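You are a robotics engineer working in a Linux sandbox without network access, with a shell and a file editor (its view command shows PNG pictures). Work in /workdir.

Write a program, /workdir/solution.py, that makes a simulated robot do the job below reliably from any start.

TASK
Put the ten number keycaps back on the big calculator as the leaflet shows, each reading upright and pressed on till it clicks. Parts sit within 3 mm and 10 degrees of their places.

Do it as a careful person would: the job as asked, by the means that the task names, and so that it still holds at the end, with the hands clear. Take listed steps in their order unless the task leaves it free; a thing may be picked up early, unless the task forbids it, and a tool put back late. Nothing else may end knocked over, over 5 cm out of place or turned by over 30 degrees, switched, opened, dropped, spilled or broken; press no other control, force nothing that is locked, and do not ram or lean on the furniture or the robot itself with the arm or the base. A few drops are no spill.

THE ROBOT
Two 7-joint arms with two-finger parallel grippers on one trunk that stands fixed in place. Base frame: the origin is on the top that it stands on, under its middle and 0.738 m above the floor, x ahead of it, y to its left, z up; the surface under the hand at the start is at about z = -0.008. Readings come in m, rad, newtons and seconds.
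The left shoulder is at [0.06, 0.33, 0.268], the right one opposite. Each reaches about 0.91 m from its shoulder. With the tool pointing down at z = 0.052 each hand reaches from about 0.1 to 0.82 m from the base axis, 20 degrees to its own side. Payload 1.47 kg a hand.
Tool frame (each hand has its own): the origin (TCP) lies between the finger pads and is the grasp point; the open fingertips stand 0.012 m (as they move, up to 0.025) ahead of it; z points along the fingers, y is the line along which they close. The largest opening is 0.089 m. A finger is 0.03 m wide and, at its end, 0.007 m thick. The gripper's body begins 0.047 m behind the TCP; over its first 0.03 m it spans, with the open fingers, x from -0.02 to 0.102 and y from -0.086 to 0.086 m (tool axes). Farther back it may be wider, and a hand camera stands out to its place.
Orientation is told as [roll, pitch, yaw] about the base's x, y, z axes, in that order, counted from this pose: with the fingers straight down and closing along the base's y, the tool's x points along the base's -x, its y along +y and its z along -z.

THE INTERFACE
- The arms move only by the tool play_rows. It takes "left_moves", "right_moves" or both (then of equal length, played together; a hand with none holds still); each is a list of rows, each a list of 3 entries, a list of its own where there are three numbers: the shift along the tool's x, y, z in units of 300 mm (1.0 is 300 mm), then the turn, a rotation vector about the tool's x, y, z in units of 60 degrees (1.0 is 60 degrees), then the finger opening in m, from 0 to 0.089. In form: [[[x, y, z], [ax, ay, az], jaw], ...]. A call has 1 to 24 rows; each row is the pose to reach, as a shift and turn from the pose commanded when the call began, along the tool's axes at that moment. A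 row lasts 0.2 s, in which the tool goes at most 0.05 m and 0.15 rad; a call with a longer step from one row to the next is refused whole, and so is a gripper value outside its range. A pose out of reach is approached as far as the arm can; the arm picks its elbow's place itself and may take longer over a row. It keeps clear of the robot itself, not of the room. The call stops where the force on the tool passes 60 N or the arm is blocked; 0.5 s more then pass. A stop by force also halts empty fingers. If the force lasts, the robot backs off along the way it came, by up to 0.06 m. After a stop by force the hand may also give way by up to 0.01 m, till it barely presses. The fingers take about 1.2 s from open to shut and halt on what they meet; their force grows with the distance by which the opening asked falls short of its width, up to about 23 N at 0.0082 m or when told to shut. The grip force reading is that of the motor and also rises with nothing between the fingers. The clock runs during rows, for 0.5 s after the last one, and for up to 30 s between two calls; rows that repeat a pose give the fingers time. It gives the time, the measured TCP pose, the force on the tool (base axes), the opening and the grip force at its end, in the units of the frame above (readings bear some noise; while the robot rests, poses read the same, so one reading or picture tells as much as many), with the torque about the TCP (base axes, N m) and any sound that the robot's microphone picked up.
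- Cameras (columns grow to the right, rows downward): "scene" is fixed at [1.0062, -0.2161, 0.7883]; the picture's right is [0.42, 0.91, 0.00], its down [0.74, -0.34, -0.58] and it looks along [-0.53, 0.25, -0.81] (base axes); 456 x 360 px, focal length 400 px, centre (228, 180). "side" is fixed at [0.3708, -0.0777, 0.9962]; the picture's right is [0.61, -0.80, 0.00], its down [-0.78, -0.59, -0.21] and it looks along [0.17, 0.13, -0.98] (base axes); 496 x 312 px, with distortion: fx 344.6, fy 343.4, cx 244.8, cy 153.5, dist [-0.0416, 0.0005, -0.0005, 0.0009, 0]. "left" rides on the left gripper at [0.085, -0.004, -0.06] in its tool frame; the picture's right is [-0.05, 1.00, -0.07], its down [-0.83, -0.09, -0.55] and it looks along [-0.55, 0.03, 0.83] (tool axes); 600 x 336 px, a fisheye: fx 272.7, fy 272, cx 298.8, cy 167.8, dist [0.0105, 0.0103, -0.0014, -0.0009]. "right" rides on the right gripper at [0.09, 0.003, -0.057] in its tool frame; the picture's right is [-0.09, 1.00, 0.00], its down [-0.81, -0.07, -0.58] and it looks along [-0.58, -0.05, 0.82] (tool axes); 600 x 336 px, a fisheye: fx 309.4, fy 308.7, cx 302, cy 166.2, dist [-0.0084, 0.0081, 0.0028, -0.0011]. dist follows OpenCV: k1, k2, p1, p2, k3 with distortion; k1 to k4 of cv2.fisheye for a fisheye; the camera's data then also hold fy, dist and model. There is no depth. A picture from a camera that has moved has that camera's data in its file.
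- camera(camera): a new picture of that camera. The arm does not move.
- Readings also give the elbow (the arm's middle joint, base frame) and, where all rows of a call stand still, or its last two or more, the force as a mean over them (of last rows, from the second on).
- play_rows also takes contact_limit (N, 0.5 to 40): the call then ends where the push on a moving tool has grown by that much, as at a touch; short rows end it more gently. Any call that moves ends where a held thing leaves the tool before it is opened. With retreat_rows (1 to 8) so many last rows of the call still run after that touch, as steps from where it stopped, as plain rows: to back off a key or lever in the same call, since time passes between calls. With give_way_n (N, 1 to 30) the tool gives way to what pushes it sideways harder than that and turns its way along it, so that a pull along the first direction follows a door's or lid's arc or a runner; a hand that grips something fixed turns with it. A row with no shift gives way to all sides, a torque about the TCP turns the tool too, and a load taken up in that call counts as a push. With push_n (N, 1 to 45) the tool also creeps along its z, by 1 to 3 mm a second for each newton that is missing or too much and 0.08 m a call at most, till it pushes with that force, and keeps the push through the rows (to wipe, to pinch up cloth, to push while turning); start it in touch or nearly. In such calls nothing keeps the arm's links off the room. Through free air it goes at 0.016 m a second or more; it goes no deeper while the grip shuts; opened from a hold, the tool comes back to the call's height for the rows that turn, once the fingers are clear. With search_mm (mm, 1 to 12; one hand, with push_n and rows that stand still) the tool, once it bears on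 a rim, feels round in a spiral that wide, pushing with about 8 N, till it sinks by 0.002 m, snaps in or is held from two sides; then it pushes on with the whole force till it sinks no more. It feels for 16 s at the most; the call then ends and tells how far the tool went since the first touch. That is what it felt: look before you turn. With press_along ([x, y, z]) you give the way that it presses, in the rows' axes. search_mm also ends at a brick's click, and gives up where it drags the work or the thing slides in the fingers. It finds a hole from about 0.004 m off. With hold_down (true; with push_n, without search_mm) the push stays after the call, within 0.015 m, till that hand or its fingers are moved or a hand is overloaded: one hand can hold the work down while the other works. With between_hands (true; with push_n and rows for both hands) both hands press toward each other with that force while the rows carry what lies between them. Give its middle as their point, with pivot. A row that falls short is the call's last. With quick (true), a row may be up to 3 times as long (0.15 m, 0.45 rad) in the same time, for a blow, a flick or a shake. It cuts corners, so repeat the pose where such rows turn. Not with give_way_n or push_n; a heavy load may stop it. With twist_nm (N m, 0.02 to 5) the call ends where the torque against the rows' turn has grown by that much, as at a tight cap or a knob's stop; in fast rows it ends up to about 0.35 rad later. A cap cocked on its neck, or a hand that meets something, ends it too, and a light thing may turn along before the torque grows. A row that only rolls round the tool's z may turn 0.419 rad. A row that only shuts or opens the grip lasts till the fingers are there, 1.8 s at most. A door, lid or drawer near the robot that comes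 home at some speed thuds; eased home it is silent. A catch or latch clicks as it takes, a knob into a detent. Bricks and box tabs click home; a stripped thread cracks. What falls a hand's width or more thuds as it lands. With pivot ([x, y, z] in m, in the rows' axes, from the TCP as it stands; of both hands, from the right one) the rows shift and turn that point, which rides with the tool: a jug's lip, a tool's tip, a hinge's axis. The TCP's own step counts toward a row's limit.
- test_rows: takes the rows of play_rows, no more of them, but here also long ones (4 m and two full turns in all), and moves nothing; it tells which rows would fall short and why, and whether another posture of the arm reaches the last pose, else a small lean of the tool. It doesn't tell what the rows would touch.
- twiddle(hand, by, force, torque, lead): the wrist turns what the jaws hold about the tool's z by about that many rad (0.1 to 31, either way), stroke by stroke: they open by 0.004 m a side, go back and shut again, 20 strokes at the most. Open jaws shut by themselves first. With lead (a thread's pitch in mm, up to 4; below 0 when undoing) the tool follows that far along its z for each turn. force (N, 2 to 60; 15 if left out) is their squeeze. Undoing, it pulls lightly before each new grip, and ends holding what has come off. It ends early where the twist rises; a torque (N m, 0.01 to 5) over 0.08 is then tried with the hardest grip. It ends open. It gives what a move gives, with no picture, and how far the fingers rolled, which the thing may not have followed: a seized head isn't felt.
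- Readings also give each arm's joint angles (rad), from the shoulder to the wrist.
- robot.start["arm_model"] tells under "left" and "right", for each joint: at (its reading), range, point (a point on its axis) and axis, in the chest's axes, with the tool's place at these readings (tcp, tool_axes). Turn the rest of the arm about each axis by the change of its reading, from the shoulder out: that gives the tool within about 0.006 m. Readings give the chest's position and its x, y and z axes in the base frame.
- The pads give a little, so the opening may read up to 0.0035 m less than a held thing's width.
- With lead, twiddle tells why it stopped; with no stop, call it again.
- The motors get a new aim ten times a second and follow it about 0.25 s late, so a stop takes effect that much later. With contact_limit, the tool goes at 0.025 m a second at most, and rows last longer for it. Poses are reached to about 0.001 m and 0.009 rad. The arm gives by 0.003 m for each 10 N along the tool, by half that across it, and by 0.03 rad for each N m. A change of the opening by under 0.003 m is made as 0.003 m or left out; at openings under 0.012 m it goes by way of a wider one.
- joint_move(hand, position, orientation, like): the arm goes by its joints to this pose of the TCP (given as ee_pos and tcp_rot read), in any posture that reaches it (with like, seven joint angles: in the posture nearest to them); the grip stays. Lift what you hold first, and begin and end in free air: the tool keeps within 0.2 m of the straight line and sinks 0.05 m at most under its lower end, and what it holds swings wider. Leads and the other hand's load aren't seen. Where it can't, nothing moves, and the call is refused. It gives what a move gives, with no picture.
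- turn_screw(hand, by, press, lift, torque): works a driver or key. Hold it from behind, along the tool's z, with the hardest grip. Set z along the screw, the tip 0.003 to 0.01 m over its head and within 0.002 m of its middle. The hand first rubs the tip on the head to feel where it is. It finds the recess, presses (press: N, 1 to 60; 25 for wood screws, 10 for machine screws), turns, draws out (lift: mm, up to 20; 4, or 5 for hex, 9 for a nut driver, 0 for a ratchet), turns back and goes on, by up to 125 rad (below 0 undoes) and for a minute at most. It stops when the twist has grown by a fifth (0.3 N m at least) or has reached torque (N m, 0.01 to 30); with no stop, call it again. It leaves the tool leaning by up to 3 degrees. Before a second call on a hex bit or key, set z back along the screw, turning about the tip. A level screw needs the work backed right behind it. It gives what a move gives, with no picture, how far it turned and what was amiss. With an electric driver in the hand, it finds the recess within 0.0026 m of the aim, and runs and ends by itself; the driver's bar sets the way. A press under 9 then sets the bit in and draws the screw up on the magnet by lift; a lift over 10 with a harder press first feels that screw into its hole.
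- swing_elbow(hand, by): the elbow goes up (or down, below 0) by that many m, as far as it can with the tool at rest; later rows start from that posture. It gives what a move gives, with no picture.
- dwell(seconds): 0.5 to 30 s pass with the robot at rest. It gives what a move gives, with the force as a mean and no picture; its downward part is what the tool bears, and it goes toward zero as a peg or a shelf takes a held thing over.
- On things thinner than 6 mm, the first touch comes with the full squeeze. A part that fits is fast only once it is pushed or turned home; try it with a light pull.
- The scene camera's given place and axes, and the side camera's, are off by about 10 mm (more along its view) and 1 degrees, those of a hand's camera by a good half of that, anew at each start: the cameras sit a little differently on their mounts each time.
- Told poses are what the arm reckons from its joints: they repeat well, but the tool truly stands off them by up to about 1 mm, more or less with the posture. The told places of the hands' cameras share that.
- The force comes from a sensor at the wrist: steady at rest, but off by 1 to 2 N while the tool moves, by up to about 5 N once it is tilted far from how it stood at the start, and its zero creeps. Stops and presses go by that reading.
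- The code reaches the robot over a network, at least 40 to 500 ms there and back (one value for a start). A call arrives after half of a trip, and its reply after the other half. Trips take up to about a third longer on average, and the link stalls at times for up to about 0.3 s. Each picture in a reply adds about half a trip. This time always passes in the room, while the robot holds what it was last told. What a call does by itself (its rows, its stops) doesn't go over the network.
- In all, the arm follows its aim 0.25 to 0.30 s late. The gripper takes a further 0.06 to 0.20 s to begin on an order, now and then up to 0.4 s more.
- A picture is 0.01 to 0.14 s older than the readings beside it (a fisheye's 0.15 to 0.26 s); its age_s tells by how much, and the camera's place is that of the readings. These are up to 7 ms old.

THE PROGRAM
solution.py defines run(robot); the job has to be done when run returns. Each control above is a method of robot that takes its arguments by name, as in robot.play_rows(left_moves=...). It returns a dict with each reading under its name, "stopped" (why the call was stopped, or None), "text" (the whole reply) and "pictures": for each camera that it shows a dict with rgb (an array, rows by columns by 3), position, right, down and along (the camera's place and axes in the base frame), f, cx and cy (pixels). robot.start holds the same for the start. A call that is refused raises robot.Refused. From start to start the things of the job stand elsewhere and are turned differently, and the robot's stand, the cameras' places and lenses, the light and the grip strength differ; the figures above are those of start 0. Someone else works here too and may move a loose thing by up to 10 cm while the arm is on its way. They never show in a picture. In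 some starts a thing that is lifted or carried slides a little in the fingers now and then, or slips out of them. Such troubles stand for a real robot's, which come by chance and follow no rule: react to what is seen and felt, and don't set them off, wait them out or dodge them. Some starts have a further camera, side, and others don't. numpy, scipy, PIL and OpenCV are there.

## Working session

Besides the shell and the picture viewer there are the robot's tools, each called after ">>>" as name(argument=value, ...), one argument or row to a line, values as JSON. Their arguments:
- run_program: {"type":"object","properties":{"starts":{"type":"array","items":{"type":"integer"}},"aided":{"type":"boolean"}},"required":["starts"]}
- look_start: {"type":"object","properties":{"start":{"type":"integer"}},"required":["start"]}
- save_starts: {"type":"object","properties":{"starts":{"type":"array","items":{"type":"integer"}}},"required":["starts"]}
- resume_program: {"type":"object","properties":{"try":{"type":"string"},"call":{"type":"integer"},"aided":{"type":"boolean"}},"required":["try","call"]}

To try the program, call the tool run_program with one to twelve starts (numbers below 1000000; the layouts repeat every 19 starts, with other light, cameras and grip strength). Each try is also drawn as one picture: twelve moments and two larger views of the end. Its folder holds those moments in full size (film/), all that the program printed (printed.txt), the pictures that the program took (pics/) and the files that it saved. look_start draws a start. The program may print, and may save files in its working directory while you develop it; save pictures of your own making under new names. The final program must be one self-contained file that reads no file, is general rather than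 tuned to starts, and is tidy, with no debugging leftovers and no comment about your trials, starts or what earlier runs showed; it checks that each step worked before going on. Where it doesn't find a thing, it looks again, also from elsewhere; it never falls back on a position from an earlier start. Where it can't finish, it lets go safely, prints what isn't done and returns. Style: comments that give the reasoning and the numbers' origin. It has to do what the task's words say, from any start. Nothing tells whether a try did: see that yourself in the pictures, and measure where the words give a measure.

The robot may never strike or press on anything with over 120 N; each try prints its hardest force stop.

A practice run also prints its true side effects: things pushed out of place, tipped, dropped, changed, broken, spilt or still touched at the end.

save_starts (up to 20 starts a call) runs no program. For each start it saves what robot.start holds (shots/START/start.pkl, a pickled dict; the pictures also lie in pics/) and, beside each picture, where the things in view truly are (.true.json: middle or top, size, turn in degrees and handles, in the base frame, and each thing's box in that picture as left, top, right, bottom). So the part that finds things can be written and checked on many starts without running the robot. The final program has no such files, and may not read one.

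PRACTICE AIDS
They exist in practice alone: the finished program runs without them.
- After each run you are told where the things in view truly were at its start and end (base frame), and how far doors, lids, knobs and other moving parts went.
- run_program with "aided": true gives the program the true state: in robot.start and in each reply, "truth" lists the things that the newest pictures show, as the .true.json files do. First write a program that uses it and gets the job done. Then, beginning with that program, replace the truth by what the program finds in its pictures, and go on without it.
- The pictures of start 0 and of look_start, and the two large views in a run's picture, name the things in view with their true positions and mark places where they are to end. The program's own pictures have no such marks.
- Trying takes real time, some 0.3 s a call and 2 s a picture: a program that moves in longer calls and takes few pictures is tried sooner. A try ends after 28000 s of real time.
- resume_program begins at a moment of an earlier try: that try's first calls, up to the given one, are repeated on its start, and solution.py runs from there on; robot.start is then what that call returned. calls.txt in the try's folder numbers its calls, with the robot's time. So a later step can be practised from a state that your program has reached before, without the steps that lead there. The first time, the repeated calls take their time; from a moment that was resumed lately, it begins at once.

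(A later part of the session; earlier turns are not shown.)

>>> run_program(
  starts=[304000,311601,323002,334403,342004,351505,361006,370507,380008,389509,399010,408511],
  aided=false,
)

```text
start 304000: the program ran to its end; ended at 1000 s after 650 calls; force stops 0; side effects: keypad leaflet on the floor; picture: runs/040_start304000/film.png
truly, at the start (base frame, m): big desk calculator middle [0.495, 0.112, 0.02], turned 19.0 degrees; number keycap middle [0.376, 0.022, 0.003], turned -114.0 degrees; number keycap middle [0.314, -0.016, 0.003], turned -166.0 degrees; number keycap middle [0.337, 0.168, 0.003], turned -67.0 degrees; number keycap middle [0.205, 0.126, 0.003], turned -33.0 degrees; number keycap middle [0.177, 0.0, 0.003], turned -100.0 degrees; number keycap middle [0.721, 0.131, 0.003], turned 97.0 degrees; number keycap middle [0.843, -0.01, -0.001], turned 154.0 degrees; number keycap middle [0.674, 0.195, 0.003], turned 81.0 degrees; number keycap middle [0.745, 0.213, 0.003], turned 34.0 degrees; number keycap middle [0.829, 0.17, 0.003], turned 51.0 degrees; blue keycap tray middle [0.267, 0.056, -0.002], turned 20.0 degrees; calculator leaflet middle [0.432, 0.386, 0.125], turned 16.0 degrees
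truly, at the end (base frame, m): big desk calculator middle [0.495, 0.112, 0.02], turned 19.0 degrees; number keycap middle [0.476, 0.081, 0.018], turned 20.0 degrees; number keycap middle [0.52, 0.124, 0.018], turned 19.0 degrees; number keycap middle [0.485, 0.056, 0.018], turned 19.0 degrees; number keycap middle [0.528, 0.099, 0.018], turned 19.0 degrees; number keycap middle [0.493, 0.031, 0.018], turned 19.0 degrees; number keycap middle [0.468, 0.106, 0.018], turned 19.0 degrees; number keycap middle [0.511, 0.065, 0.018], turned 19.0 degrees; number keycap middle [0.502, 0.09, 0.018], turned 20.0 degrees; number keycap middle [0.494, 0.115, 0.018], turned 19.0 degrees; number keycap middle [0.537, 0.074, 0.018], turned 19.0 degrees
All ten keycaps are on.

start 311601: the program ran to its end; ended at 948 s after 627 calls; force stops 0; side effects: none; picture: runs/040_start311601/film.png
truly, at the start (base frame, m): big desk calculator middle [0.339, 0.096, 0.026], turned -98.0 degrees; number keycap middle [0.302, 0.284, 0.008], turned 176.0 degrees; number keycap middle [0.297, 0.337, 0.008], turned -35.0 degrees; number keycap middle [0.402, 0.252, 0.008], turned 2.0 degrees; number keycap middle [0.35, 0.328, 0.008], turned -66.0 degrees; number keycap middle [0.333, 0.456, 0.008], turned -113.0 degrees; number keycap middle [0.231, -0.088, 0.008], turned -91.0 degrees; number keycap middle [0.207, -0.172, 0.008], turned 51.0 degrees; number keycap middle [0.332, -0.07, 0.008], turned -43.0 degrees; number keycap middle [0.272, -0.108, 0.008], turned 105.0 degrees; number keycap middle [0.24, -0.24, 0.008], turned 67.0 degrees; blue keycap tray middle [0.37, 0.345, 0.003], turned -95.0 degrees; brown keycap tray middle [0.291, -0.157,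 0.003], turned -97.0 degrees; calculator leaflet middle [0.597, 0.082, 0.129], turned -102.0 degrees
truly, at the end (base frame, m): big desk calculator middle [0.339, 0.096, 0.026], turned -98.0 degrees; number keycap middle [0.318, 0.129, 0.025], turned -99.0 degrees; number keycap middle [0.338, 0.067, 0.025], turned -99.0 degrees; number keycap middle [0.29, 0.133, 0.025], turned -98.0 degrees; number keycap middle [0.309, 0.071, 0.025], turned -98.0 degrees; number keycap middle [0.262, 0.137, 0.025], turned -99.0 degrees; number keycap middle [0.346, 0.125, 0.025], turned -99.0 degrees; number keycap middle [0.286, 0.104, 0.025], turned -98.0 degrees; number keycap middle [0.314, 0.1, 0.025], turned -98.0 degrees; number keycap middle [0.342, 0.096, 0.025], turned -99.0 degrees; number keycap middle [0.281, 0.075, 0.025], turned -97.0 degrees
All ten keycaps are on.

start 323002: the program ran to its end; ended at 1039 s after 681 calls; force stops 0; side effects: none; picture: runs/040_start323002/film.png
truly, at the start (base frame, m): big desk calculator middle [0.314, 0.022, 0.026], turned -95.0 degrees; number keycap middle [0.229, 0.187, 0.009], turned 136.0 degrees; number keycap middle [0.266, 0.274, 0.009], turned -33.0 degrees; number keycap middle [0.398, 0.171, 0.009], turned -86.0 degrees; number keycap middle [0.309, 0.312, 0.009], turned 118.0 degrees; number keycap middle [0.343, 0.347, 0.009], turned 87.0 degrees; number keycap middle [0.223, -0.158, 0.009], turned 104.0 degrees; number keycap middle [0.187, -0.228, 0.009], turned 120.0 degrees; number keycap middle [0.303, -0.185, 0.009], turned 9.0 degrees; number keycap middle [0.351, -0.231, 0.009], turned 131.0 degrees; number keycap middle [0.24, -0.32, 0.009], turned 12.0 degrees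; blue keycap tray middle [0.345, 0.286, 0.004], turned -103.0 degrees; calculator leaflet middle [0.573, -0.048, 0.13], turned -91.0 degrees; brown keycap tray middle [0.273, -0.227, 0.004], turned -99.0 degrees
truly, at the end (base frame, m): big desk calculator middle [0.314, 0.022, 0.026], turned -95.0 degrees; number keycap middle [0.292, 0.051, 0.025], turned -94.0 degrees; number keycap middle [0.315, -0.006, 0.025], turned -94.0 degrees; number keycap middle [0.265, 0.054, 0.025], turned -94.0 degrees; number keycap middle [0.288, -0.004, 0.025], turned -94.0 degrees; number keycap middle [0.238, 0.056, 0.025], turned -94.0 degrees; number keycap middle [0.319, 0.049, 0.025], turned -95.0 degrees; number keycap middle [0.263, 0.026, 0.025], turned -95.0 degrees; number keycap middle [0.29, 0.024, 0.025], turned -94.0 degrees; number keycap middle [0.317, 0.021, 0.025], turned -94.0 degrees; number keycap middle [0.261, -0.002, 0.025], turned -94.0 degrees
All ten keycaps are on.

start 334403: the program ran to its end; ended at 1889 s after 976 calls; force stops 0; side effects: none; picture: runs/040_start334403/film.png
truly, at the start (base frame, m): big desk calculator middle [0.335, 0.022, 0.019], turned -81.0 degrees; number keycap middle [0.204, 0.201, 0.001], turned -63.0 degrees; number keycap middle [0.192, 0.251, 0.001], turned 54.0 degrees; number keycap middle [0.344, 0.22, 0.001], turned 101.0 degrees; number keycap middle [0.322, 0.316, 0.001], turned -22.0 degrees; number keycap middle [0.222, 0.375, 0.001], turned -99.0 degrees; number keycap middle [0.285, -0.179, 0.001], turned 118.0 degrees; number keycap middle [0.279, -0.232, 0.001], turned 22.0 degrees; number keycap middle [0.417, -0.173, 0.001], turned -17.0 degrees; number keycap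 middle [0.362, -0.232, 0.001], turned -49.0 degrees; number keycap middle [0.367, -0.326, 0.001], turned -28.0 degrees; calculator leaflet middle [0.581, -0.007, 0.123], turned -74.0 degrees; brown keycap tray middle [0.356, -0.232, -0.004], turned -74.0 degrees; blue keycap tray middle [0.268, 0.277, -0.004], turned -81.0 degrees
truly, at the end (base frame, m): big desk calculator middle [0.335, 0.022, 0.019], turned -81.0 degrees; number keycap middle [0.306, 0.047, 0.018], turned -81.0 degrees; number keycap middle [0.342, -0.006, 0.018], turned -82.0 degrees; number keycap middle [0.279, 0.042, 0.018], turned -81.0 degrees; number keycap middle [0.315, -0.01, 0.018], turned -80.0 degrees; number keycap middle [0.252, 0.038, 0.018], turned -81.0 degrees; number keycap middle [0.334, 0.051, 0.018], turned -82.0 degrees; number keycap middle [0.283, 0.014, 0.018], turned -82.0 degrees; number keycap middle [0.311, 0.018, 0.018], turned -81.0 degrees; number keycap middle [0.338, 0.023, 0.018], turned -81.0 degrees; number keycap middle [0.288, -0.014, 0.018], turned -82.0 degrees
All ten keycaps are on.

start 342004: the program ran to its end; ended at 1291 s after 744 calls; force stops 0; side effects: none; picture: runs/040_start342004/film.png
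truly, at the start (base frame, m): big desk calculator middle [0.299, -0.075, 0.024], turned -105.0 degrees; number keycap middle [0.294, 0.145, 0.005], turned 152.0 degrees; number keycap middle [0.305, 0.223, 0.005], turned 72.0 degrees; number keycap middle [0.435, 0.063, 0.005], turned 135.0 degrees; number keycap middle [0.431, 0.208, 0.005], turned -36.0 degrees; number keycap middle [0.386, 0.279, 0.005], turned 11.0 degrees; number keycap middle [0.215, -0.261, 0.005], turned 12.0 degrees; number keycap middle [0.174, -0.399, 0.005], turned 33.0 degrees; number keycap middle [0.333, -0.26, 0.005], turned 117.0 degrees; number keycap middle [0.304, -0.329, 0.005], turned -7.0 degrees; number keycap middle [0.206, -0.436, 0.005], turned 63.0 degrees; blue keycap tray middle [0.373, 0.182, 0.0], turned -110.0 degrees; calculator leaflet middle [0.573, -0.201, 0.126], turned -98.0 degrees; brown keycap tray middle [0.262, -0.356, 0.0], turned -100.0 degrees
truly, at the end (base frame, m): big desk calculator middle [0.299, -0.075, 0.024], turned -105.0 degrees; number keycap middle [0.282, -0.039, 0.022], turned -106.0 degrees; number keycap middle [0.294, -0.105, 0.022], turned -107.0 degrees; number keycap middle [0.254, -0.032, 0.022], turned -105.0 degrees; number keycap middle [0.266, -0.098, 0.022], turned -105.0 degrees; number keycap middle [0.226, -0.024, 0.022], turned -105.0 degrees; number keycap middle [0.31, -0.047, 0.022], turned -105.0 degrees; number keycap middle [0.246, -0.061, 0.022], turned -104.0 degrees; number keycap middle [0.274, -0.069, 0.022], turned -105.0 degrees; number keycap middle [0.302, -0.076, 0.022], turned -105.0 degrees; number keycap middle [0.238, -0.09, 0.022], turned -105.0 degrees
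All ten keycaps are on.

start 351505: the program ran to its end; ended at 1193 s after 658 calls; force stops 0; side effects: none; picture: runs/040_start351505/film.png
truly, at the start (base frame, m): big desk calculator middle [0.28, 0.163, 0.019], turned -84.0 degrees; number keycap middle [0.224, 0.328, 0.001], turned -152.0 degrees; number keycap middle [0.209, 0.393, 0.001], turned -48.0 degrees; number keycap middle [0.386, 0.357, 0.001], turned 101.0 degrees; number keycap middle [0.321, 0.426, 0.001], turned -59.0 degrees; number keycap middle [0.208, 0.521, 0.001], turned -84.0 degrees; number keycap middle [0.23, -0.028, 0.001], turned 31.0 degrees; number keycap middle [0.11, -0.112, -0.003], turned -133.0 degrees; number keycap middle [0.356, -0.072, 0.001], turned -127.0 degrees; number keycap middle [0.362, -0.135, 0.001], turned -98.0 degrees; number keycap middle [0.266, -0.184, 0.001], turned -57.0 degrees; calculator leaflet middle [0.55, 0.219, 0.123], turned -93.0 degrees; brown keycap tray middle [0.295, -0.099, -0.003], turned -86.0 degrees
truly, at the end (base frame, m): big desk calculator middle [0.328, 0.2, 0.019], turned -82.0 degrees; number keycap middle [0.301, 0.224, 0.017], turned -83.0 degrees; number keycap middle [0.335, 0.172, 0.017], turned -82.0 degrees; number keycap middle [0.274, 0.221, 0.017], turned -83.0 degrees; number keycap middle [0.308, 0.169, 0.017], turned -82.0 degrees; number keycap middle [0.247, 0.217, 0.017], turned -82.0 degrees; number keycap middle [0.328, 0.228, 0.017], turned -82.0 degrees; number keycap middle [0.278, 0.193, 0.017], turned -82.0 degrees; number keycap middle [0.304, 0.197, 0.017], turned -83.0 degrees; number keycap middle [0.331, 0.2, 0.017], turned -83.0 degrees; number keycap middle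 [0.281, 0.165, 0.017], turned -83.0 degrees
All ten keycaps are on.

start 361006: the program ran to its end; ended at 956 s after 644 calls; force stops 0; side effects: none; picture: runs/040_start361006/film.png
truly, at the start (base frame, m): big desk calculator middle [0.337, 0.086, 0.026], turned -103.0 degrees; number keycap middle [0.32, 0.291, 0.007], turned 34.0 degrees; number keycap middle [0.342, 0.416, 0.007], turned -143.0 degrees; number keycap middle [0.466, 0.231, 0.007], turned 75.0 degrees; number keycap middle [0.409, 0.357, 0.007], turned -130.0 degrees; number keycap middle [0.388, 0.43, 0.007], turned 25.0 degrees; number keycap middle [0.239, -0.073, 0.007], turned -150.0 degrees; number keycap middle [0.207, -0.201, 0.007], turned 4.0 degrees; number keycap middle [0.368, -0.09, 0.007], turned -72.0 degrees; number keycap middle [0.318, -0.217, 0.007], turned -76.0 degrees; number keycap middle [0.237, -0.255, 0.007], turned 162.0 degrees; calculator leaflet middle [0.622, 0.04, 0.129], turned -102.0 degrees; brown keycap tray middle [0.281, -0.178, 0.003], turned -98.0 degrees
truly, at the end (base frame, m): big desk calculator middle [0.337, 0.086, 0.026], turned -103.0 degrees; number keycap middle [0.319, 0.12, 0.025], turned -105.0 degrees; number keycap middle [0.334, 0.056, 0.025], turned -103.0 degrees; number keycap middle [0.291, 0.127, 0.025], turned -103.0 degrees; number keycap middle [0.306, 0.063, 0.025], turned -103.0 degrees; number keycap middle [0.263, 0.133, 0.025], turned -104.0 degrees; number keycap middle [0.347, 0.114, 0.025], turned -104.0 degrees; number keycap middle [0.285, 0.098, 0.025], turned -102.0 degrees; number keycap middle [0.312, 0.091, 0.025], turned -103.0 degrees; number keycap middle [0.34, 0.085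, 0.025], turned -103.0 degrees; number keycap middle [0.278, 0.069, 0.025], turned -103.0 degrees
All ten keycaps are on.

start 370507: the program ran to its end; ended at 961 s after 594 calls; force stops 0; side effects: none; picture: runs/040_start370507/film.png
truly, at the start (base frame, m): big desk calculator middle [0.345, -0.032, 0.024], turned -88.0 degrees; number keycap middle [0.276, 0.199, 0.004], turned 96.0 degrees; number keycap middle [0.309, 0.286, 0.004], turned -28.0 degrees; number keycap middle [0.317, 0.233, 0.004], turned -122.0 degrees; number keycap middle [0.414, 0.241, 0.004], turned -83.0 degrees; number keycap middle [0.346, 0.366, 0.004], turned -27.0 degrees; number keycap middle [0.28, -0.186, 0.004], turned -40.0 degrees; number keycap middle [0.252, -0.268, 0.01], turned 133.0 degrees; number keycap middle [0.345, -0.159, 0.004], turned 177.0 degrees; number keycap middle [0.357, -0.291, 0.004], turned 108.0 degrees; number keycap middle [0.311, -0.331, 0.004], turned 161.0 degrees; calculator leaflet middle [0.591, -0.102, 0.126], turned -80.0 degrees; brown keycap tray middle [0.352, -0.264, -0.001], turned -85.0 degrees; blue keycap tray middle [0.369, 0.261, -0.001], turned -107.0 degrees
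truly, at the end (base frame, m): big desk calculator middle [0.346, -0.032, 0.024], turned -87.0 degrees; number keycap middle [0.318, -0.003, 0.022], turned -87.0 degrees; number keycap middle [0.35, -0.062, 0.022], turned -88.0 degrees; number keycap middle [0.289, -0.005, 0.022], turned -88.0 degrees; number keycap middle [0.321, -0.064, 0.022], turned -87.0 degrees; number keycap middle [0.26, -0.006, 0.022], turned -88.0 degrees; number keycap middle [0.347, -0.002, 0.022], turned -87.0 degrees; number keycap middle [0.291, -0.035, 0.022], turned -87.0 degrees; number keycap middle [0.32, -0.034, 0.022], turned -87.0 degrees; number keycap middle [0.349, -0.032, 0.022], turned -88.0 degrees; number keycap middle [0.292, -0.065, 0.022], turned -87.0 degrees
All ten keycaps are on.

start 380008: the program ran to its end; ended at 1376 s after 826 calls; force stops 0; side effects: none; picture: runs/040_start380008/film.png
truly, at the start (base frame, m): big desk calculator middle [0.343, 0.057, 0.027], turned -107.0 degrees; number keycap middle [0.256, 0.251, 0.009], turned -145.0 degrees; number keycap middle [0.263, 0.321, 0.009], turned -77.0 degrees; number keycap middle [0.386, 0.262, 0.009], turned 30.0 degrees; number keycap middle [0.35, 0.351, 0.009], turned -158.0 degrees; number keycap middle [0.279, 0.365, 0.009], turned -34.0 degrees; number keycap middle [0.272, -0.156, 0.009], turned 34.0 degrees; number keycap middle [0.163, -0.252, 0.006], turned -36.0 degrees; number keycap middle [0.424, -0.165, 0.014], turned -118.0 degrees; number keycap middle [0.386, -0.272, 0.009], turned 100.0 degrees; number keycap middle [0.288, -0.294, 0.009], turned 177.0 degrees; calculator leaflet middle [0.595, 0.066, 0.132], turned -101.0 degrees; brown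 keycap tray middle [0.318, -0.24, 0.005], turned -94.0 degrees; blue keycap tray middle [0.328, 0.323, 0.005], turned -91.0 degrees
truly, at the end (base frame, m): big desk calculator middle [0.343, 0.056, 0.027], turned -107.0 degrees; number keycap middle [0.327, 0.09, 0.026], turned -107.0 degrees; number keycap middle [0.337, 0.028, 0.026], turned -107.0 degrees; number keycap middle [0.301, 0.098, 0.026], turned -108.0 degrees; number keycap middle [0.311, 0.036, 0.026], turned -107.0 degrees; number keycap middle [0.275, 0.106, 0.026], turned -107.0 degrees; number keycap middle [0.354, 0.082, 0.026], turned -107.0 degrees; number keycap middle [0.293, 0.071, 0.026], turned -107.0 degrees; number keycap middle [0.319, 0.063, 0.026], turned -107.0 degrees; number keycap middle [0.346, 0.055, 0.026], turned -107.0 degrees; number keycap middle [0.285, 0.044, 0.026], turned -107.0 degrees
All ten keycaps are on.

start 389509: the program ran to its end; ended at 1230 s after 677 calls; force stops 0; side effects: none; picture: runs/040_start389509/film.png
truly, at the start (base frame, m): big desk calculator middle [0.294, 0.078, 0.018], turned -123.0 degrees; number keycap middle [0.329, 0.28, 0.001], turned 31.0 degrees; number keycap middle [0.358, 0.351, 0.001], turned 27.0 degrees; number keycap middle [0.445, 0.219, 0.001], turned 8.0 degrees; number keycap middle [0.408, 0.325, 0.001], turned 22.0 degrees; number keycap middle [0.44, 0.358, 0.001], turned 140.0 degrees; number keycap middle [0.138, -0.028, 0.001], turned -110.0 degrees; number keycap middle [0.12, -0.103, 0.001], turned -159.0 degrees; number keycap middle [0.236, -0.072, 0.001], turned 117.0 degrees; number keycap middle [0.254, -0.123, 0.001], turned 160.0 degrees; number keycap middle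 [0.087, -0.192, 0.001], turned 72.0 degrees; calculator leaflet middle [0.515, -0.076, 0.123], turned -122.0 degrees; blue keycap tray middle [0.447, 0.311, -0.003], turned -122.0 degrees
truly, at the end (base frame, m): big desk calculator middle [0.294, 0.078, 0.018], turned -123.0 degrees; number keycap middle [0.289, 0.114, 0.017], turned -123.0 degrees; number keycap middle [0.282, 0.052, 0.017], turned -123.0 degrees; number keycap middle [0.266, 0.129, 0.017], turned -123.0 degrees; number keycap middle [0.259, 0.067, 0.017], turned -123.0 degrees; number keycap middle [0.244, 0.144, 0.017], turned -123.0 degrees; number keycap middle [0.312, 0.1, 0.017], turned -122.0 degrees; number keycap middle [0.251, 0.105, 0.017], turned -122.0 degrees; number keycap middle [0.274, 0.091, 0.017], turned -123.0 degrees; number keycap middle [0.297, 0.076, 0.017], turned -122.0 degrees; number keycap middle [0.236, 0.082, 0.017], turned -122.0 degrees
All ten keycaps are on.

start 399010: the program ran to its end; ended at 1466 s after 808 calls; force stops 0; side effects: none; picture: runs/040_start399010/film.png
truly, at the start (base frame, m): big desk calculator middle [0.327, 0.01, 0.028], turned -73.0 degrees; number keycap middle [0.226, 0.2, 0.009], turned 99.0 degrees; number keycap middle [0.223, 0.26, 0.009], turned -54.0 degrees; number keycap middle [0.31, 0.176, 0.009], turned -81.0 degrees; number keycap middle [0.258, 0.313, 0.009], turned 117.0 degrees; number keycap middle [0.233, 0.387, 0.009], turned -111.0 degrees; number keycap middle [0.292, -0.174, 0.009], turned -96.0 degrees; number keycap middle [0.29, -0.336, 0.009], turned -160.0 degrees; number keycap middle [0.421, -0.141, 0.009], turned -5.0 degrees; number keycap middle [0.375,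 -0.212, 0.009], turned 108.0 degrees; number keycap middle [0.369, -0.308, 0.009], turned -173.0 degrees; brown keycap tray middle [0.366, -0.242, 0.004], turned -73.0 degrees; calculator leaflet middle [0.591, 0.032, 0.13], turned -90.0 degrees; blue keycap tray middle [0.294, 0.282, 0.004], turned -85.0 degrees
truly, at the end (base frame, m): big desk calculator middle [0.327, 0.01, 0.028], turned -73.0 degrees; number keycap middle [0.294, 0.03, 0.026], turned -73.0 degrees; number keycap middle [0.339, -0.018, 0.026], turned -73.0 degrees; number keycap middle [0.266, 0.022, 0.026], turned -74.0 degrees; number keycap middle [0.311, -0.026, 0.026], turned -73.0 degrees; number keycap middle [0.239, 0.014, 0.026], turned -73.0 degrees; number keycap middle [0.321, 0.039, 0.026], turned -73.0 degrees; number keycap middle [0.275, -0.006, 0.026], turned -72.0 degrees; number keycap middle [0.303, 0.002, 0.026], turned -73.0 degrees; number keycap middle [0.33, 0.01, 0.026], turned -73.0 degrees; number keycap middle [0.284, -0.035, 0.026], turned -73.0 degrees
All ten keycaps are on.

start 408511: the program ran to its end; ended at 1008 s after 631 calls; force stops 0; side effects: none; picture: runs/040_start408511/film.png
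truly, at the start (base frame, m): big desk calculator middle [0.311, 0.086, 0.025], turned -100.0 degrees; number keycap middle [0.296, 0.271, 0.006], turned 9.0 degrees; number keycap middle [0.299, 0.349, 0.006], turned 45.0 degrees; number keycap middle [0.44, 0.271, 0.006], turned -11.0 degrees; number keycap middle [0.419, 0.321, 0.006], turned -124.0 degrees; number keycap middle [0.285, 0.422, 0.006], turned -79.0 degrees; number keycap middle [0.273, -0.099, 0.006], turned 127.0 degrees; number keycap middle [0.251, -0.183, 0.006], turned 90.0 degrees; number keycap middle [0.348, -0.067, 0.006], turned 93.0 degrees; number keycap middle [0.41, -0.172, 0.006], turned -54.0 degrees; number keycap middle [0.293, -0.209, 0.006], turned -166.0 degrees; calculator leaflet middle [0.598, 0.106, 0.128], turned -92.0 degrees; brown keycap tray middle [0.331, -0.163, 0.001], turned -83.0 degrees; blue keycap tray middle [0.344, 0.36, 0.001], turned -80.0 degrees
truly, at the end (base frame, m): big desk calculator middle [0.254, 0.073, 0.025], turned -100.0 degrees; number keycap middle [0.234, 0.107, 0.024], turned -99.0 degrees; number keycap middle [0.252, 0.043, 0.024], turned -100.0 degrees; number keycap middle [0.206, 0.111, 0.024], turned -100.0 degrees; number keycap middle [0.224, 0.048, 0.024], turned -100.0 degrees; number keycap middle [0.178, 0.116, 0.024], turned -100.0 degrees; number keycap middle [0.262, 0.102, 0.024], turned -100.0 degrees; number keycap middle [0.201, 0.082, 0.024], turned -100.0 degrees; number keycap middle [0.229, 0.077, 0.024], turned -100.0 degrees; number keycap middle [0.257, 0.072, 0.024], turned -99.0 degrees; number keycap middle [0.196, 0.053, 0.024], turned -99.0 degrees
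All ten keycaps are on.
```

View /workdir/runs/040_start304000/film.png

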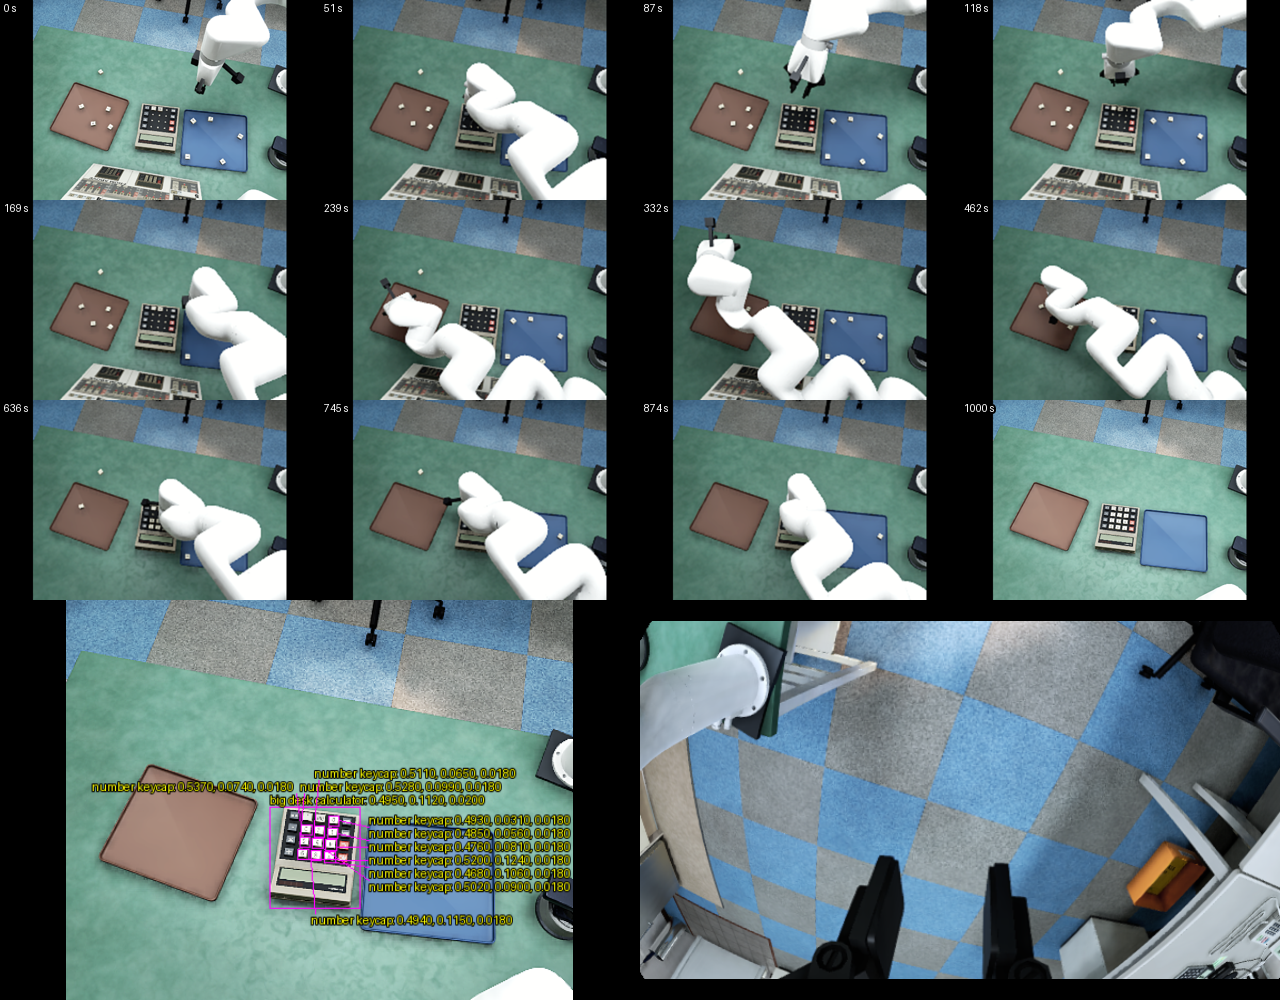

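```bash
cd /workdir/runs/040_start304000 && ls . film && ls pics | head -80 && head -c 9000 calls.txt
```

```text
.:
calls.txt
film
film.png
pics
printed.txt
solution.py

film:
00_0s.png
01_51s.png
02_87s.png
03_118s.png
04_169s.png
05_239s.png
06_332s.png
07_462s.png
08_636s.png
09_745s.png
10_874s.png
11_1000s.png
000_left.json
000_left.png
000_right.json
000_right.png
000_scene.json
000_scene.png
000_side.json
000_side.png
007_right.json
007_right.png
012_left.json
012_left.png
016_left.json
016_left.png
019_left.json
019_left.png
024_left.json
024_left.png
030_left.json
030_left.png
036_left.json
036_left.png
041_left.json
041_left.png
046_left.json
046_left.png
055_left.json
055_left.png
062_right.json
062_right.png
065_right.json
065_right.png
070_right.json
070_right.png
076_right.json
076_right.png
082_right.json
082_right.png
087_right.json
087_right.png
092_right.json
092_right.png
100_right.json
100_right.png
106_left.json
106_left.png
110_left.json
110_left.png
115_left.json
115_left.png
120_left.json
120_left.png
126_left.json
126_left.png
132_left.json
132_left.png
137_left.json
137_left.png
143_left.json
143_left.png
149_left.json
149_left.png
155_left.json
155_left.png
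160_left.json
160_left.png
166_left.json
166_left.png
170_left.json
170_left.png
175_left.json
175_left.png
180_left.json
180_left.png
186_left.json
186_left.png
192_left.json
192_left.png
197_left.json
197_left.png
1 1.6 s play_rows
2 2.8 s play_rows
3 13.9 s joint_move
4 16.1 s joint_move
5 17.1 s dwell
6 17.3 s camera
7 22.2 s joint_move
8 24.1 s joint_move
9 25.1 s dwell
10 25.2 s camera
11 29.3 s joint_move
12 30.4 s dwell
13 30.5 s camera
14 31.9 s joint_move
15 33.0 s dwell
16 33.1 s camera
17 36.5 s joint_move
18 37.6 s play_rows
19 38.7 s dwell
20 38.8 s camera
21 39.8 s play_rows
22 42.9 s joint_move
23 43.8 s play_rows
24 44.9 s dwell
25 45.0 s camera
26 46.0 s play_rows
27 51.4 s joint_move
28 52.4 s play_rows
29 53.5 s dwell
30 53.6 s camera
31 54.6 s play_rows
32 57.7 s joint_move
33 58.8 s dwell
34 58.9 s camera
35 63.7 s joint_move
36 66.0 s play_rows
37 67.1 s dwell
38 67.2 s camera
39 69.2 s play_rows
40 71.3 s play_rows
41 73.4 s play_rows
42 74.7 s play_rows
43 76.5 s play_rows
44 78.6 s dwell
45 78.7 s camera
46 80.9 s play_rows
47 83.5 s joint_move
48 87.0 s joint_move
49 88.1 s dwell
50 88.2 s camera
51 90.4 s joint_move
52 91.5 s dwell
53 91.6 s camera
54 95.6 s joint_move
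55 96.9 s play_rows
56 98.0 s dwell
57 98.1 s camera
58 99.1 s play_rows
59 103.7 s joint_move
60 104.9 s play_rows
61 106.0 s dwell
62 106.1 s camera
63 107.8 s play_rows
64 110.4 s joint_move
65 111.5 s play_rows
66 112.7 s dwell
67 112.8 s camera
68 113.9 s play_rows
69 117.5 s joint_move
70 118.6 s dwell
71 118.7 s camera
72 122.1 s joint_move
73 124.4 s play_rows
74 125.5 s dwell
75 125.6 s camera
76 127.5 s play_rows
77 129.7 s play_rows
78 131.8 s play_rows
79 133.2 s play_rows
80 135.2 s play_rows
81 137.4 s dwell
82 137.5 s camera
83 138.8 s play_rows
84 142.8 s joint_move
85 144.6 s joint_move
86 145.7 s dwell
87 145.8 s camera
88 151.2 s joint_move
89 152.3 s dwell
90 152.4 s camera
91 155.8 s joint_move
92 158.9 s play_rows
93 160.0 s dwell
94 160.1 s camera
95 162.5 s play_rows
96 164.1 s joint_move
97 166.6 s play_rows
98 167.7 s dwell
99 167.8 s camera
100 169.3 s play_rows
101 170.7 s joint_move
102 173.8 s play_rows
103 174.9 s dwell
104 175.0 s camera
105 176.5 s play_rows
106 178.0 s joint_move
107 180.5 s play_rows
108 181.6 s dwell
109 181.7 s camera
110 183.3 s play_rows
111 184.9 s joint_move
112 188.0 s play_rows
113 189.1 s dwell
114 189.2 s camera
115 190.7 s play_rows
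116 194.2 s joint_move
117 196.8 s play_rows
118 197.9 s dwell
119 198.0 s camera
120 199.4 s play_rows
121 202.4 s joint_move
122 205.5 s play_rows
123 206.7 s dwell
124 206.7 s camera
125 208.3 s play_rows
126 210.2 s joint_move
127 212.7 s play_rows
128 213.8 s dwell
129 213.9 s camera
130 215.4 s play_rows
131 220.2 s joint_move
132 223.3 s play_rows
133 224.4 s dwell
134 224.5 s camera
135 226.0 s play_rows
136 227.5 s joint_move
137 230.0 s play_rows
138 231.1 s dwell
139 231.2 s camera
140 232.6 s play_rows
141 235.4 s joint_move
142 236.5 s dwell
143 236.6 s camera
144 239.2 s joint_move
145 242.3 s play_rows
146 243.4 s dwell
147 243.5 s camera
148 245.2 s play_rows
149 248.4 s joint_move
150 250.1 s play_rows
151 251.1 s dwell
152 251.2 s camera
153 253.3 s play_rows
154 256.3 s joint_move
155 259.4 s play_rows
156 260.5 s dwell
157 260.6 s camera
158 262.1 s play_rows
159 263.8 s joint_move
160 266.4 s play_rows
161 267.5 s dwell
162 267.6 s camera
163 269.1 s play_rows
164 270.7 s joint_move
165 273.8 s play_rows
166 274.9 s dwell
167 275.0 s camera
168 276.5 s play_rows
169 278.1 s joint_move
170 280.6 s play_rows
171 281.7 s dwell
172 281.8 s camera
173 283.3 s play_rows
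174 284.8 s joint_move
175 287.9 s play_rows
176 289.0 s dwell
177 289.1 s camera
178 290.8 s play_rows
179 292.5 s joint_move
180 295.1 s play_rows
181 296.2 s dwell
182 296.3 s camera
183 297.8 s play_rows
184 300.8 s joint_move
185 304.1 s play_rows
186 305.2 s dwell
187 305.3 s camera
188 308.4 s play_rows
189 312.0 s joint_move
190 315.4 s joint_move
191 316.6 s dwell
192 316.6 s camera
193 319.8 s joint_move
194 324.1 s play_rows
195 325.1 s dwell
196 325.2 s camera
197 326.9 s play_rows
198 330.1 s joint_move
199 332.2 s joint_move
200 345.2 s play_rows
201 346.3 s dwell
202 346.4 s camera
203 352.0 s play_rows
204 354.1 s joint_move
205 357.3 s play_rows
206 358.4 s dwell
207 358.5 s camera
208 360.5 s play_rows
209 363.7 s play_rows
210 364.8 s play_rows
211 366.0 s play_rows
212 367.8 s play_rows
213 369.0 s play_rows
214 370.3 s play_rows
215 371.4 s dwell
216 371.5 s camera
217 372.4 s play_rows
218 377.0 s play_rows
219 380.1 s play_rows
220 381.2 s dwell
221 381.3 s camera
222 382.4 s play_rows
223 384.2 s play_rows
224 385.4 s play_rows
225 387.1 s play_rows
226 388.7 s play_rows
227 389.8 s dwell
228 389.9 s camera
229 391.9 s play_rows
230 393.6 s play_rows
231 395.5 s play_rows
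232 396.8 s play_rows
233 398.0 s play_rows
234 399.2 s play_rows
235 400.3 s play_rows
236 401.5 s play_rows
237 402.7 s play_rows
238 404.8 s joint_move
239 408.0 s play_rows
240 409.1 s dwell
241 409.2 s camera
242 411.2 s play_rows
243 414.6 s play_rows
244 415.6 s play_rows
245 416.8 s play_rows
246 418.3 s play_rows
247 419.7 s play_rows
248 420.9 s play_rows
249 422.6 s play_rows
250 424.0 s play_rows
251 425.1 s dwell
252 425.2 s camera
253 426.1 s play_rows
254 430.8 s play_rows
255 431.9 s dwell
256 432.0 s camera
257 433.1 s play_rows
258 434.9 s play_rows
259 436.1 s play_rows
260 437.6 s play_rows
261 439.2 s play_rows
262 440.3 s dwell
263 440.4 s camera
264 442.4 s play_rows
265 444.3 s play_rows
266 446.3 s play_rows
267 447.5 s play_rows
268 448.7 s play_rows
269 450.0 s play_rows
270 451.0 s play_rows
271 452.2 s play_rows
272 453.6 s play_rows
273 455.7 s joint_move
274 458.9 s play_rows
275 460.0 s dwell
276 460.1 s camera
277 462.0 s play_rows
278 465.5 s play_rows
279 466.5 s play_rows
280 467.7 s play_rows
281 469.2 s play_rows
282 470.6 s play_rows
283 472.1 s play_rows
284 473.5 s play_rows
285 474.7 s play_rows
286 475.8 s dwell
287 475.9 s camera
288 476.8 s play_rows
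289 481.5 s play_rows
290 482.5 s play_rows
291 483.6 s dwell
292 483.7 s camera
293 485.0 s play_rows
294 486.8 s play_rows
295 488.1 s play_rows
296 489.1 s play_rows
297 490.3 s play_rows
298 491.9 s play_rows
299 493.6 s play_rows
300 494.7 s dwell
301 494.8 s camera
302 496.8 s play_rows
303 498.6 s play_rows
304 500.6 s play_rows
305 501.9 s play_rows
306 503.1 s play_rows
307 504.3 s play_rows
308 505.4 s play_rows
309 506.6 s play_rows
310 507.9 s play_rows
311 510.4 s joint_move
312 513.6 s play_rows
313 514.7 s dwell
314 514.8 s camera
315 516.6 s play_rows
316 519.8 s play_rows
317 521.0 s play_rows
318 522.3 s play_rows
319 524.1 s play_rows
320 525.3 s play_rows
321 526.5 s play_rows
322 527.6 s dwell
323 527.7 s camera
324 528.6 s play_rows
325 533.3 s play_rows
326 534.3 s play_rows
327 535.5 s dwell
328 535.5 s camera
329 536.6 s play_rows
330 538.4 s play_rows
331 539.7 s play_rows
332 540.7 s play_rows
333 542.0 s play_rows
334 543.5 s play_rows
335 545.2 s play_rows
336 546.3 s dwell
337 546.4 s camera
338 548.3 s play_rows
339 550.1 s play_rows
340 552.0 s play_rows
341 553.3 s play_rows
342 554.5 s play_rows
343 555.7 s play_rows
344 556.8 s play_rows
345 558.0 s play_rows
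346 559.2 s play_rows
347 560.9 s joint_move
348 564.1 s play_rows
349 565.2 s dwell
350 565.3 s camera
351 567.2 s play_rows
352 570.7 s play_rows
353 571.7 s play_rows
354 573.1 s play_rows
355 574.6 s play_rows
356 575.8 s play_rows
357 577.3 s play_rows
358 578.5 s play_rows
359 579.8 s play_rows
360 580.8 s dwell
361 581.0 s camera
362 581.9 s play_rows
363 584.9 s play_rows
364 586.0 s dwell
365 586.1 s camera
366 587.2 s play_rows
367 589.0 s play_rows
368 590.3 s play_rows
369 591.7 s play_rows
370 593.4 s play_rows
371 594.4 s dwell
372 594.5 s camera
373 596.5 s play_rows
374 598.2 s play_rows
375 600.2 s play_rows
376 601.5 s play_rows
377 602.7 s play_rows
378 604.0 s play_rows
379 605.2 s play_rows
380 606.2 s play_rows
381 607.5 s play_rows
382 608.6 s play_rows
383 610.1 s joint_move
384 613.3 s play_rows
385 614.4 s dwell
386 614.5 s camera
387 616.3 s play_rows
388 619.6 s play_rows
389 620.6 s play_rows
390 622.1 s play_rows
391 623.5 s play_rows
392 624.9 s play_rows
393 626.4 s play_rows
394 627.8 s play_rows
395 629.2 s play_rows
396 630.3 s dwell
397 630.4 s camera
398 631.3 s play_rows
399 636.1 s play_rows
400 637.3 s play_rows
401 638.4 s dwell
402 638.5 s camera
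403 639.6 s play_rows
404 641.4 s play_rows
405 642.7 s play_rows
406 643.9 s play_rows
407 644.9 s play_rows
408 646.2 s play_rows
409 647.6 s play_rows
410 649.0 s play_rows
411 650.1 s dwell
412 650.2 s camera
413 652.2 s play_rows
414 653.8 s play_rows
415 655.7 s play_rows
416 657.0 s play_rows
417 658.2 s play_rows
418 659.4 s play_rows
419 660.7 s play_rows
420 661.7 s play_rows
421 662.9 s play_rows
422 665.4 s play_rows
423 668.0 s joint_move
424 671.3 s play_rows
425 672.4 s dwell
426 672.5 s camera
427 674.2 s play_rows
428 676.0 s play_rows
429 677.2 s play_rows
430 678.7 s play_rows
431 680.3 s play_rows
432 681.8 s play_rows
433 683.0 s play_rows
434 684.2 s play_rows
435 685.3 s dwell
436 685.4 s camera
437 6
```

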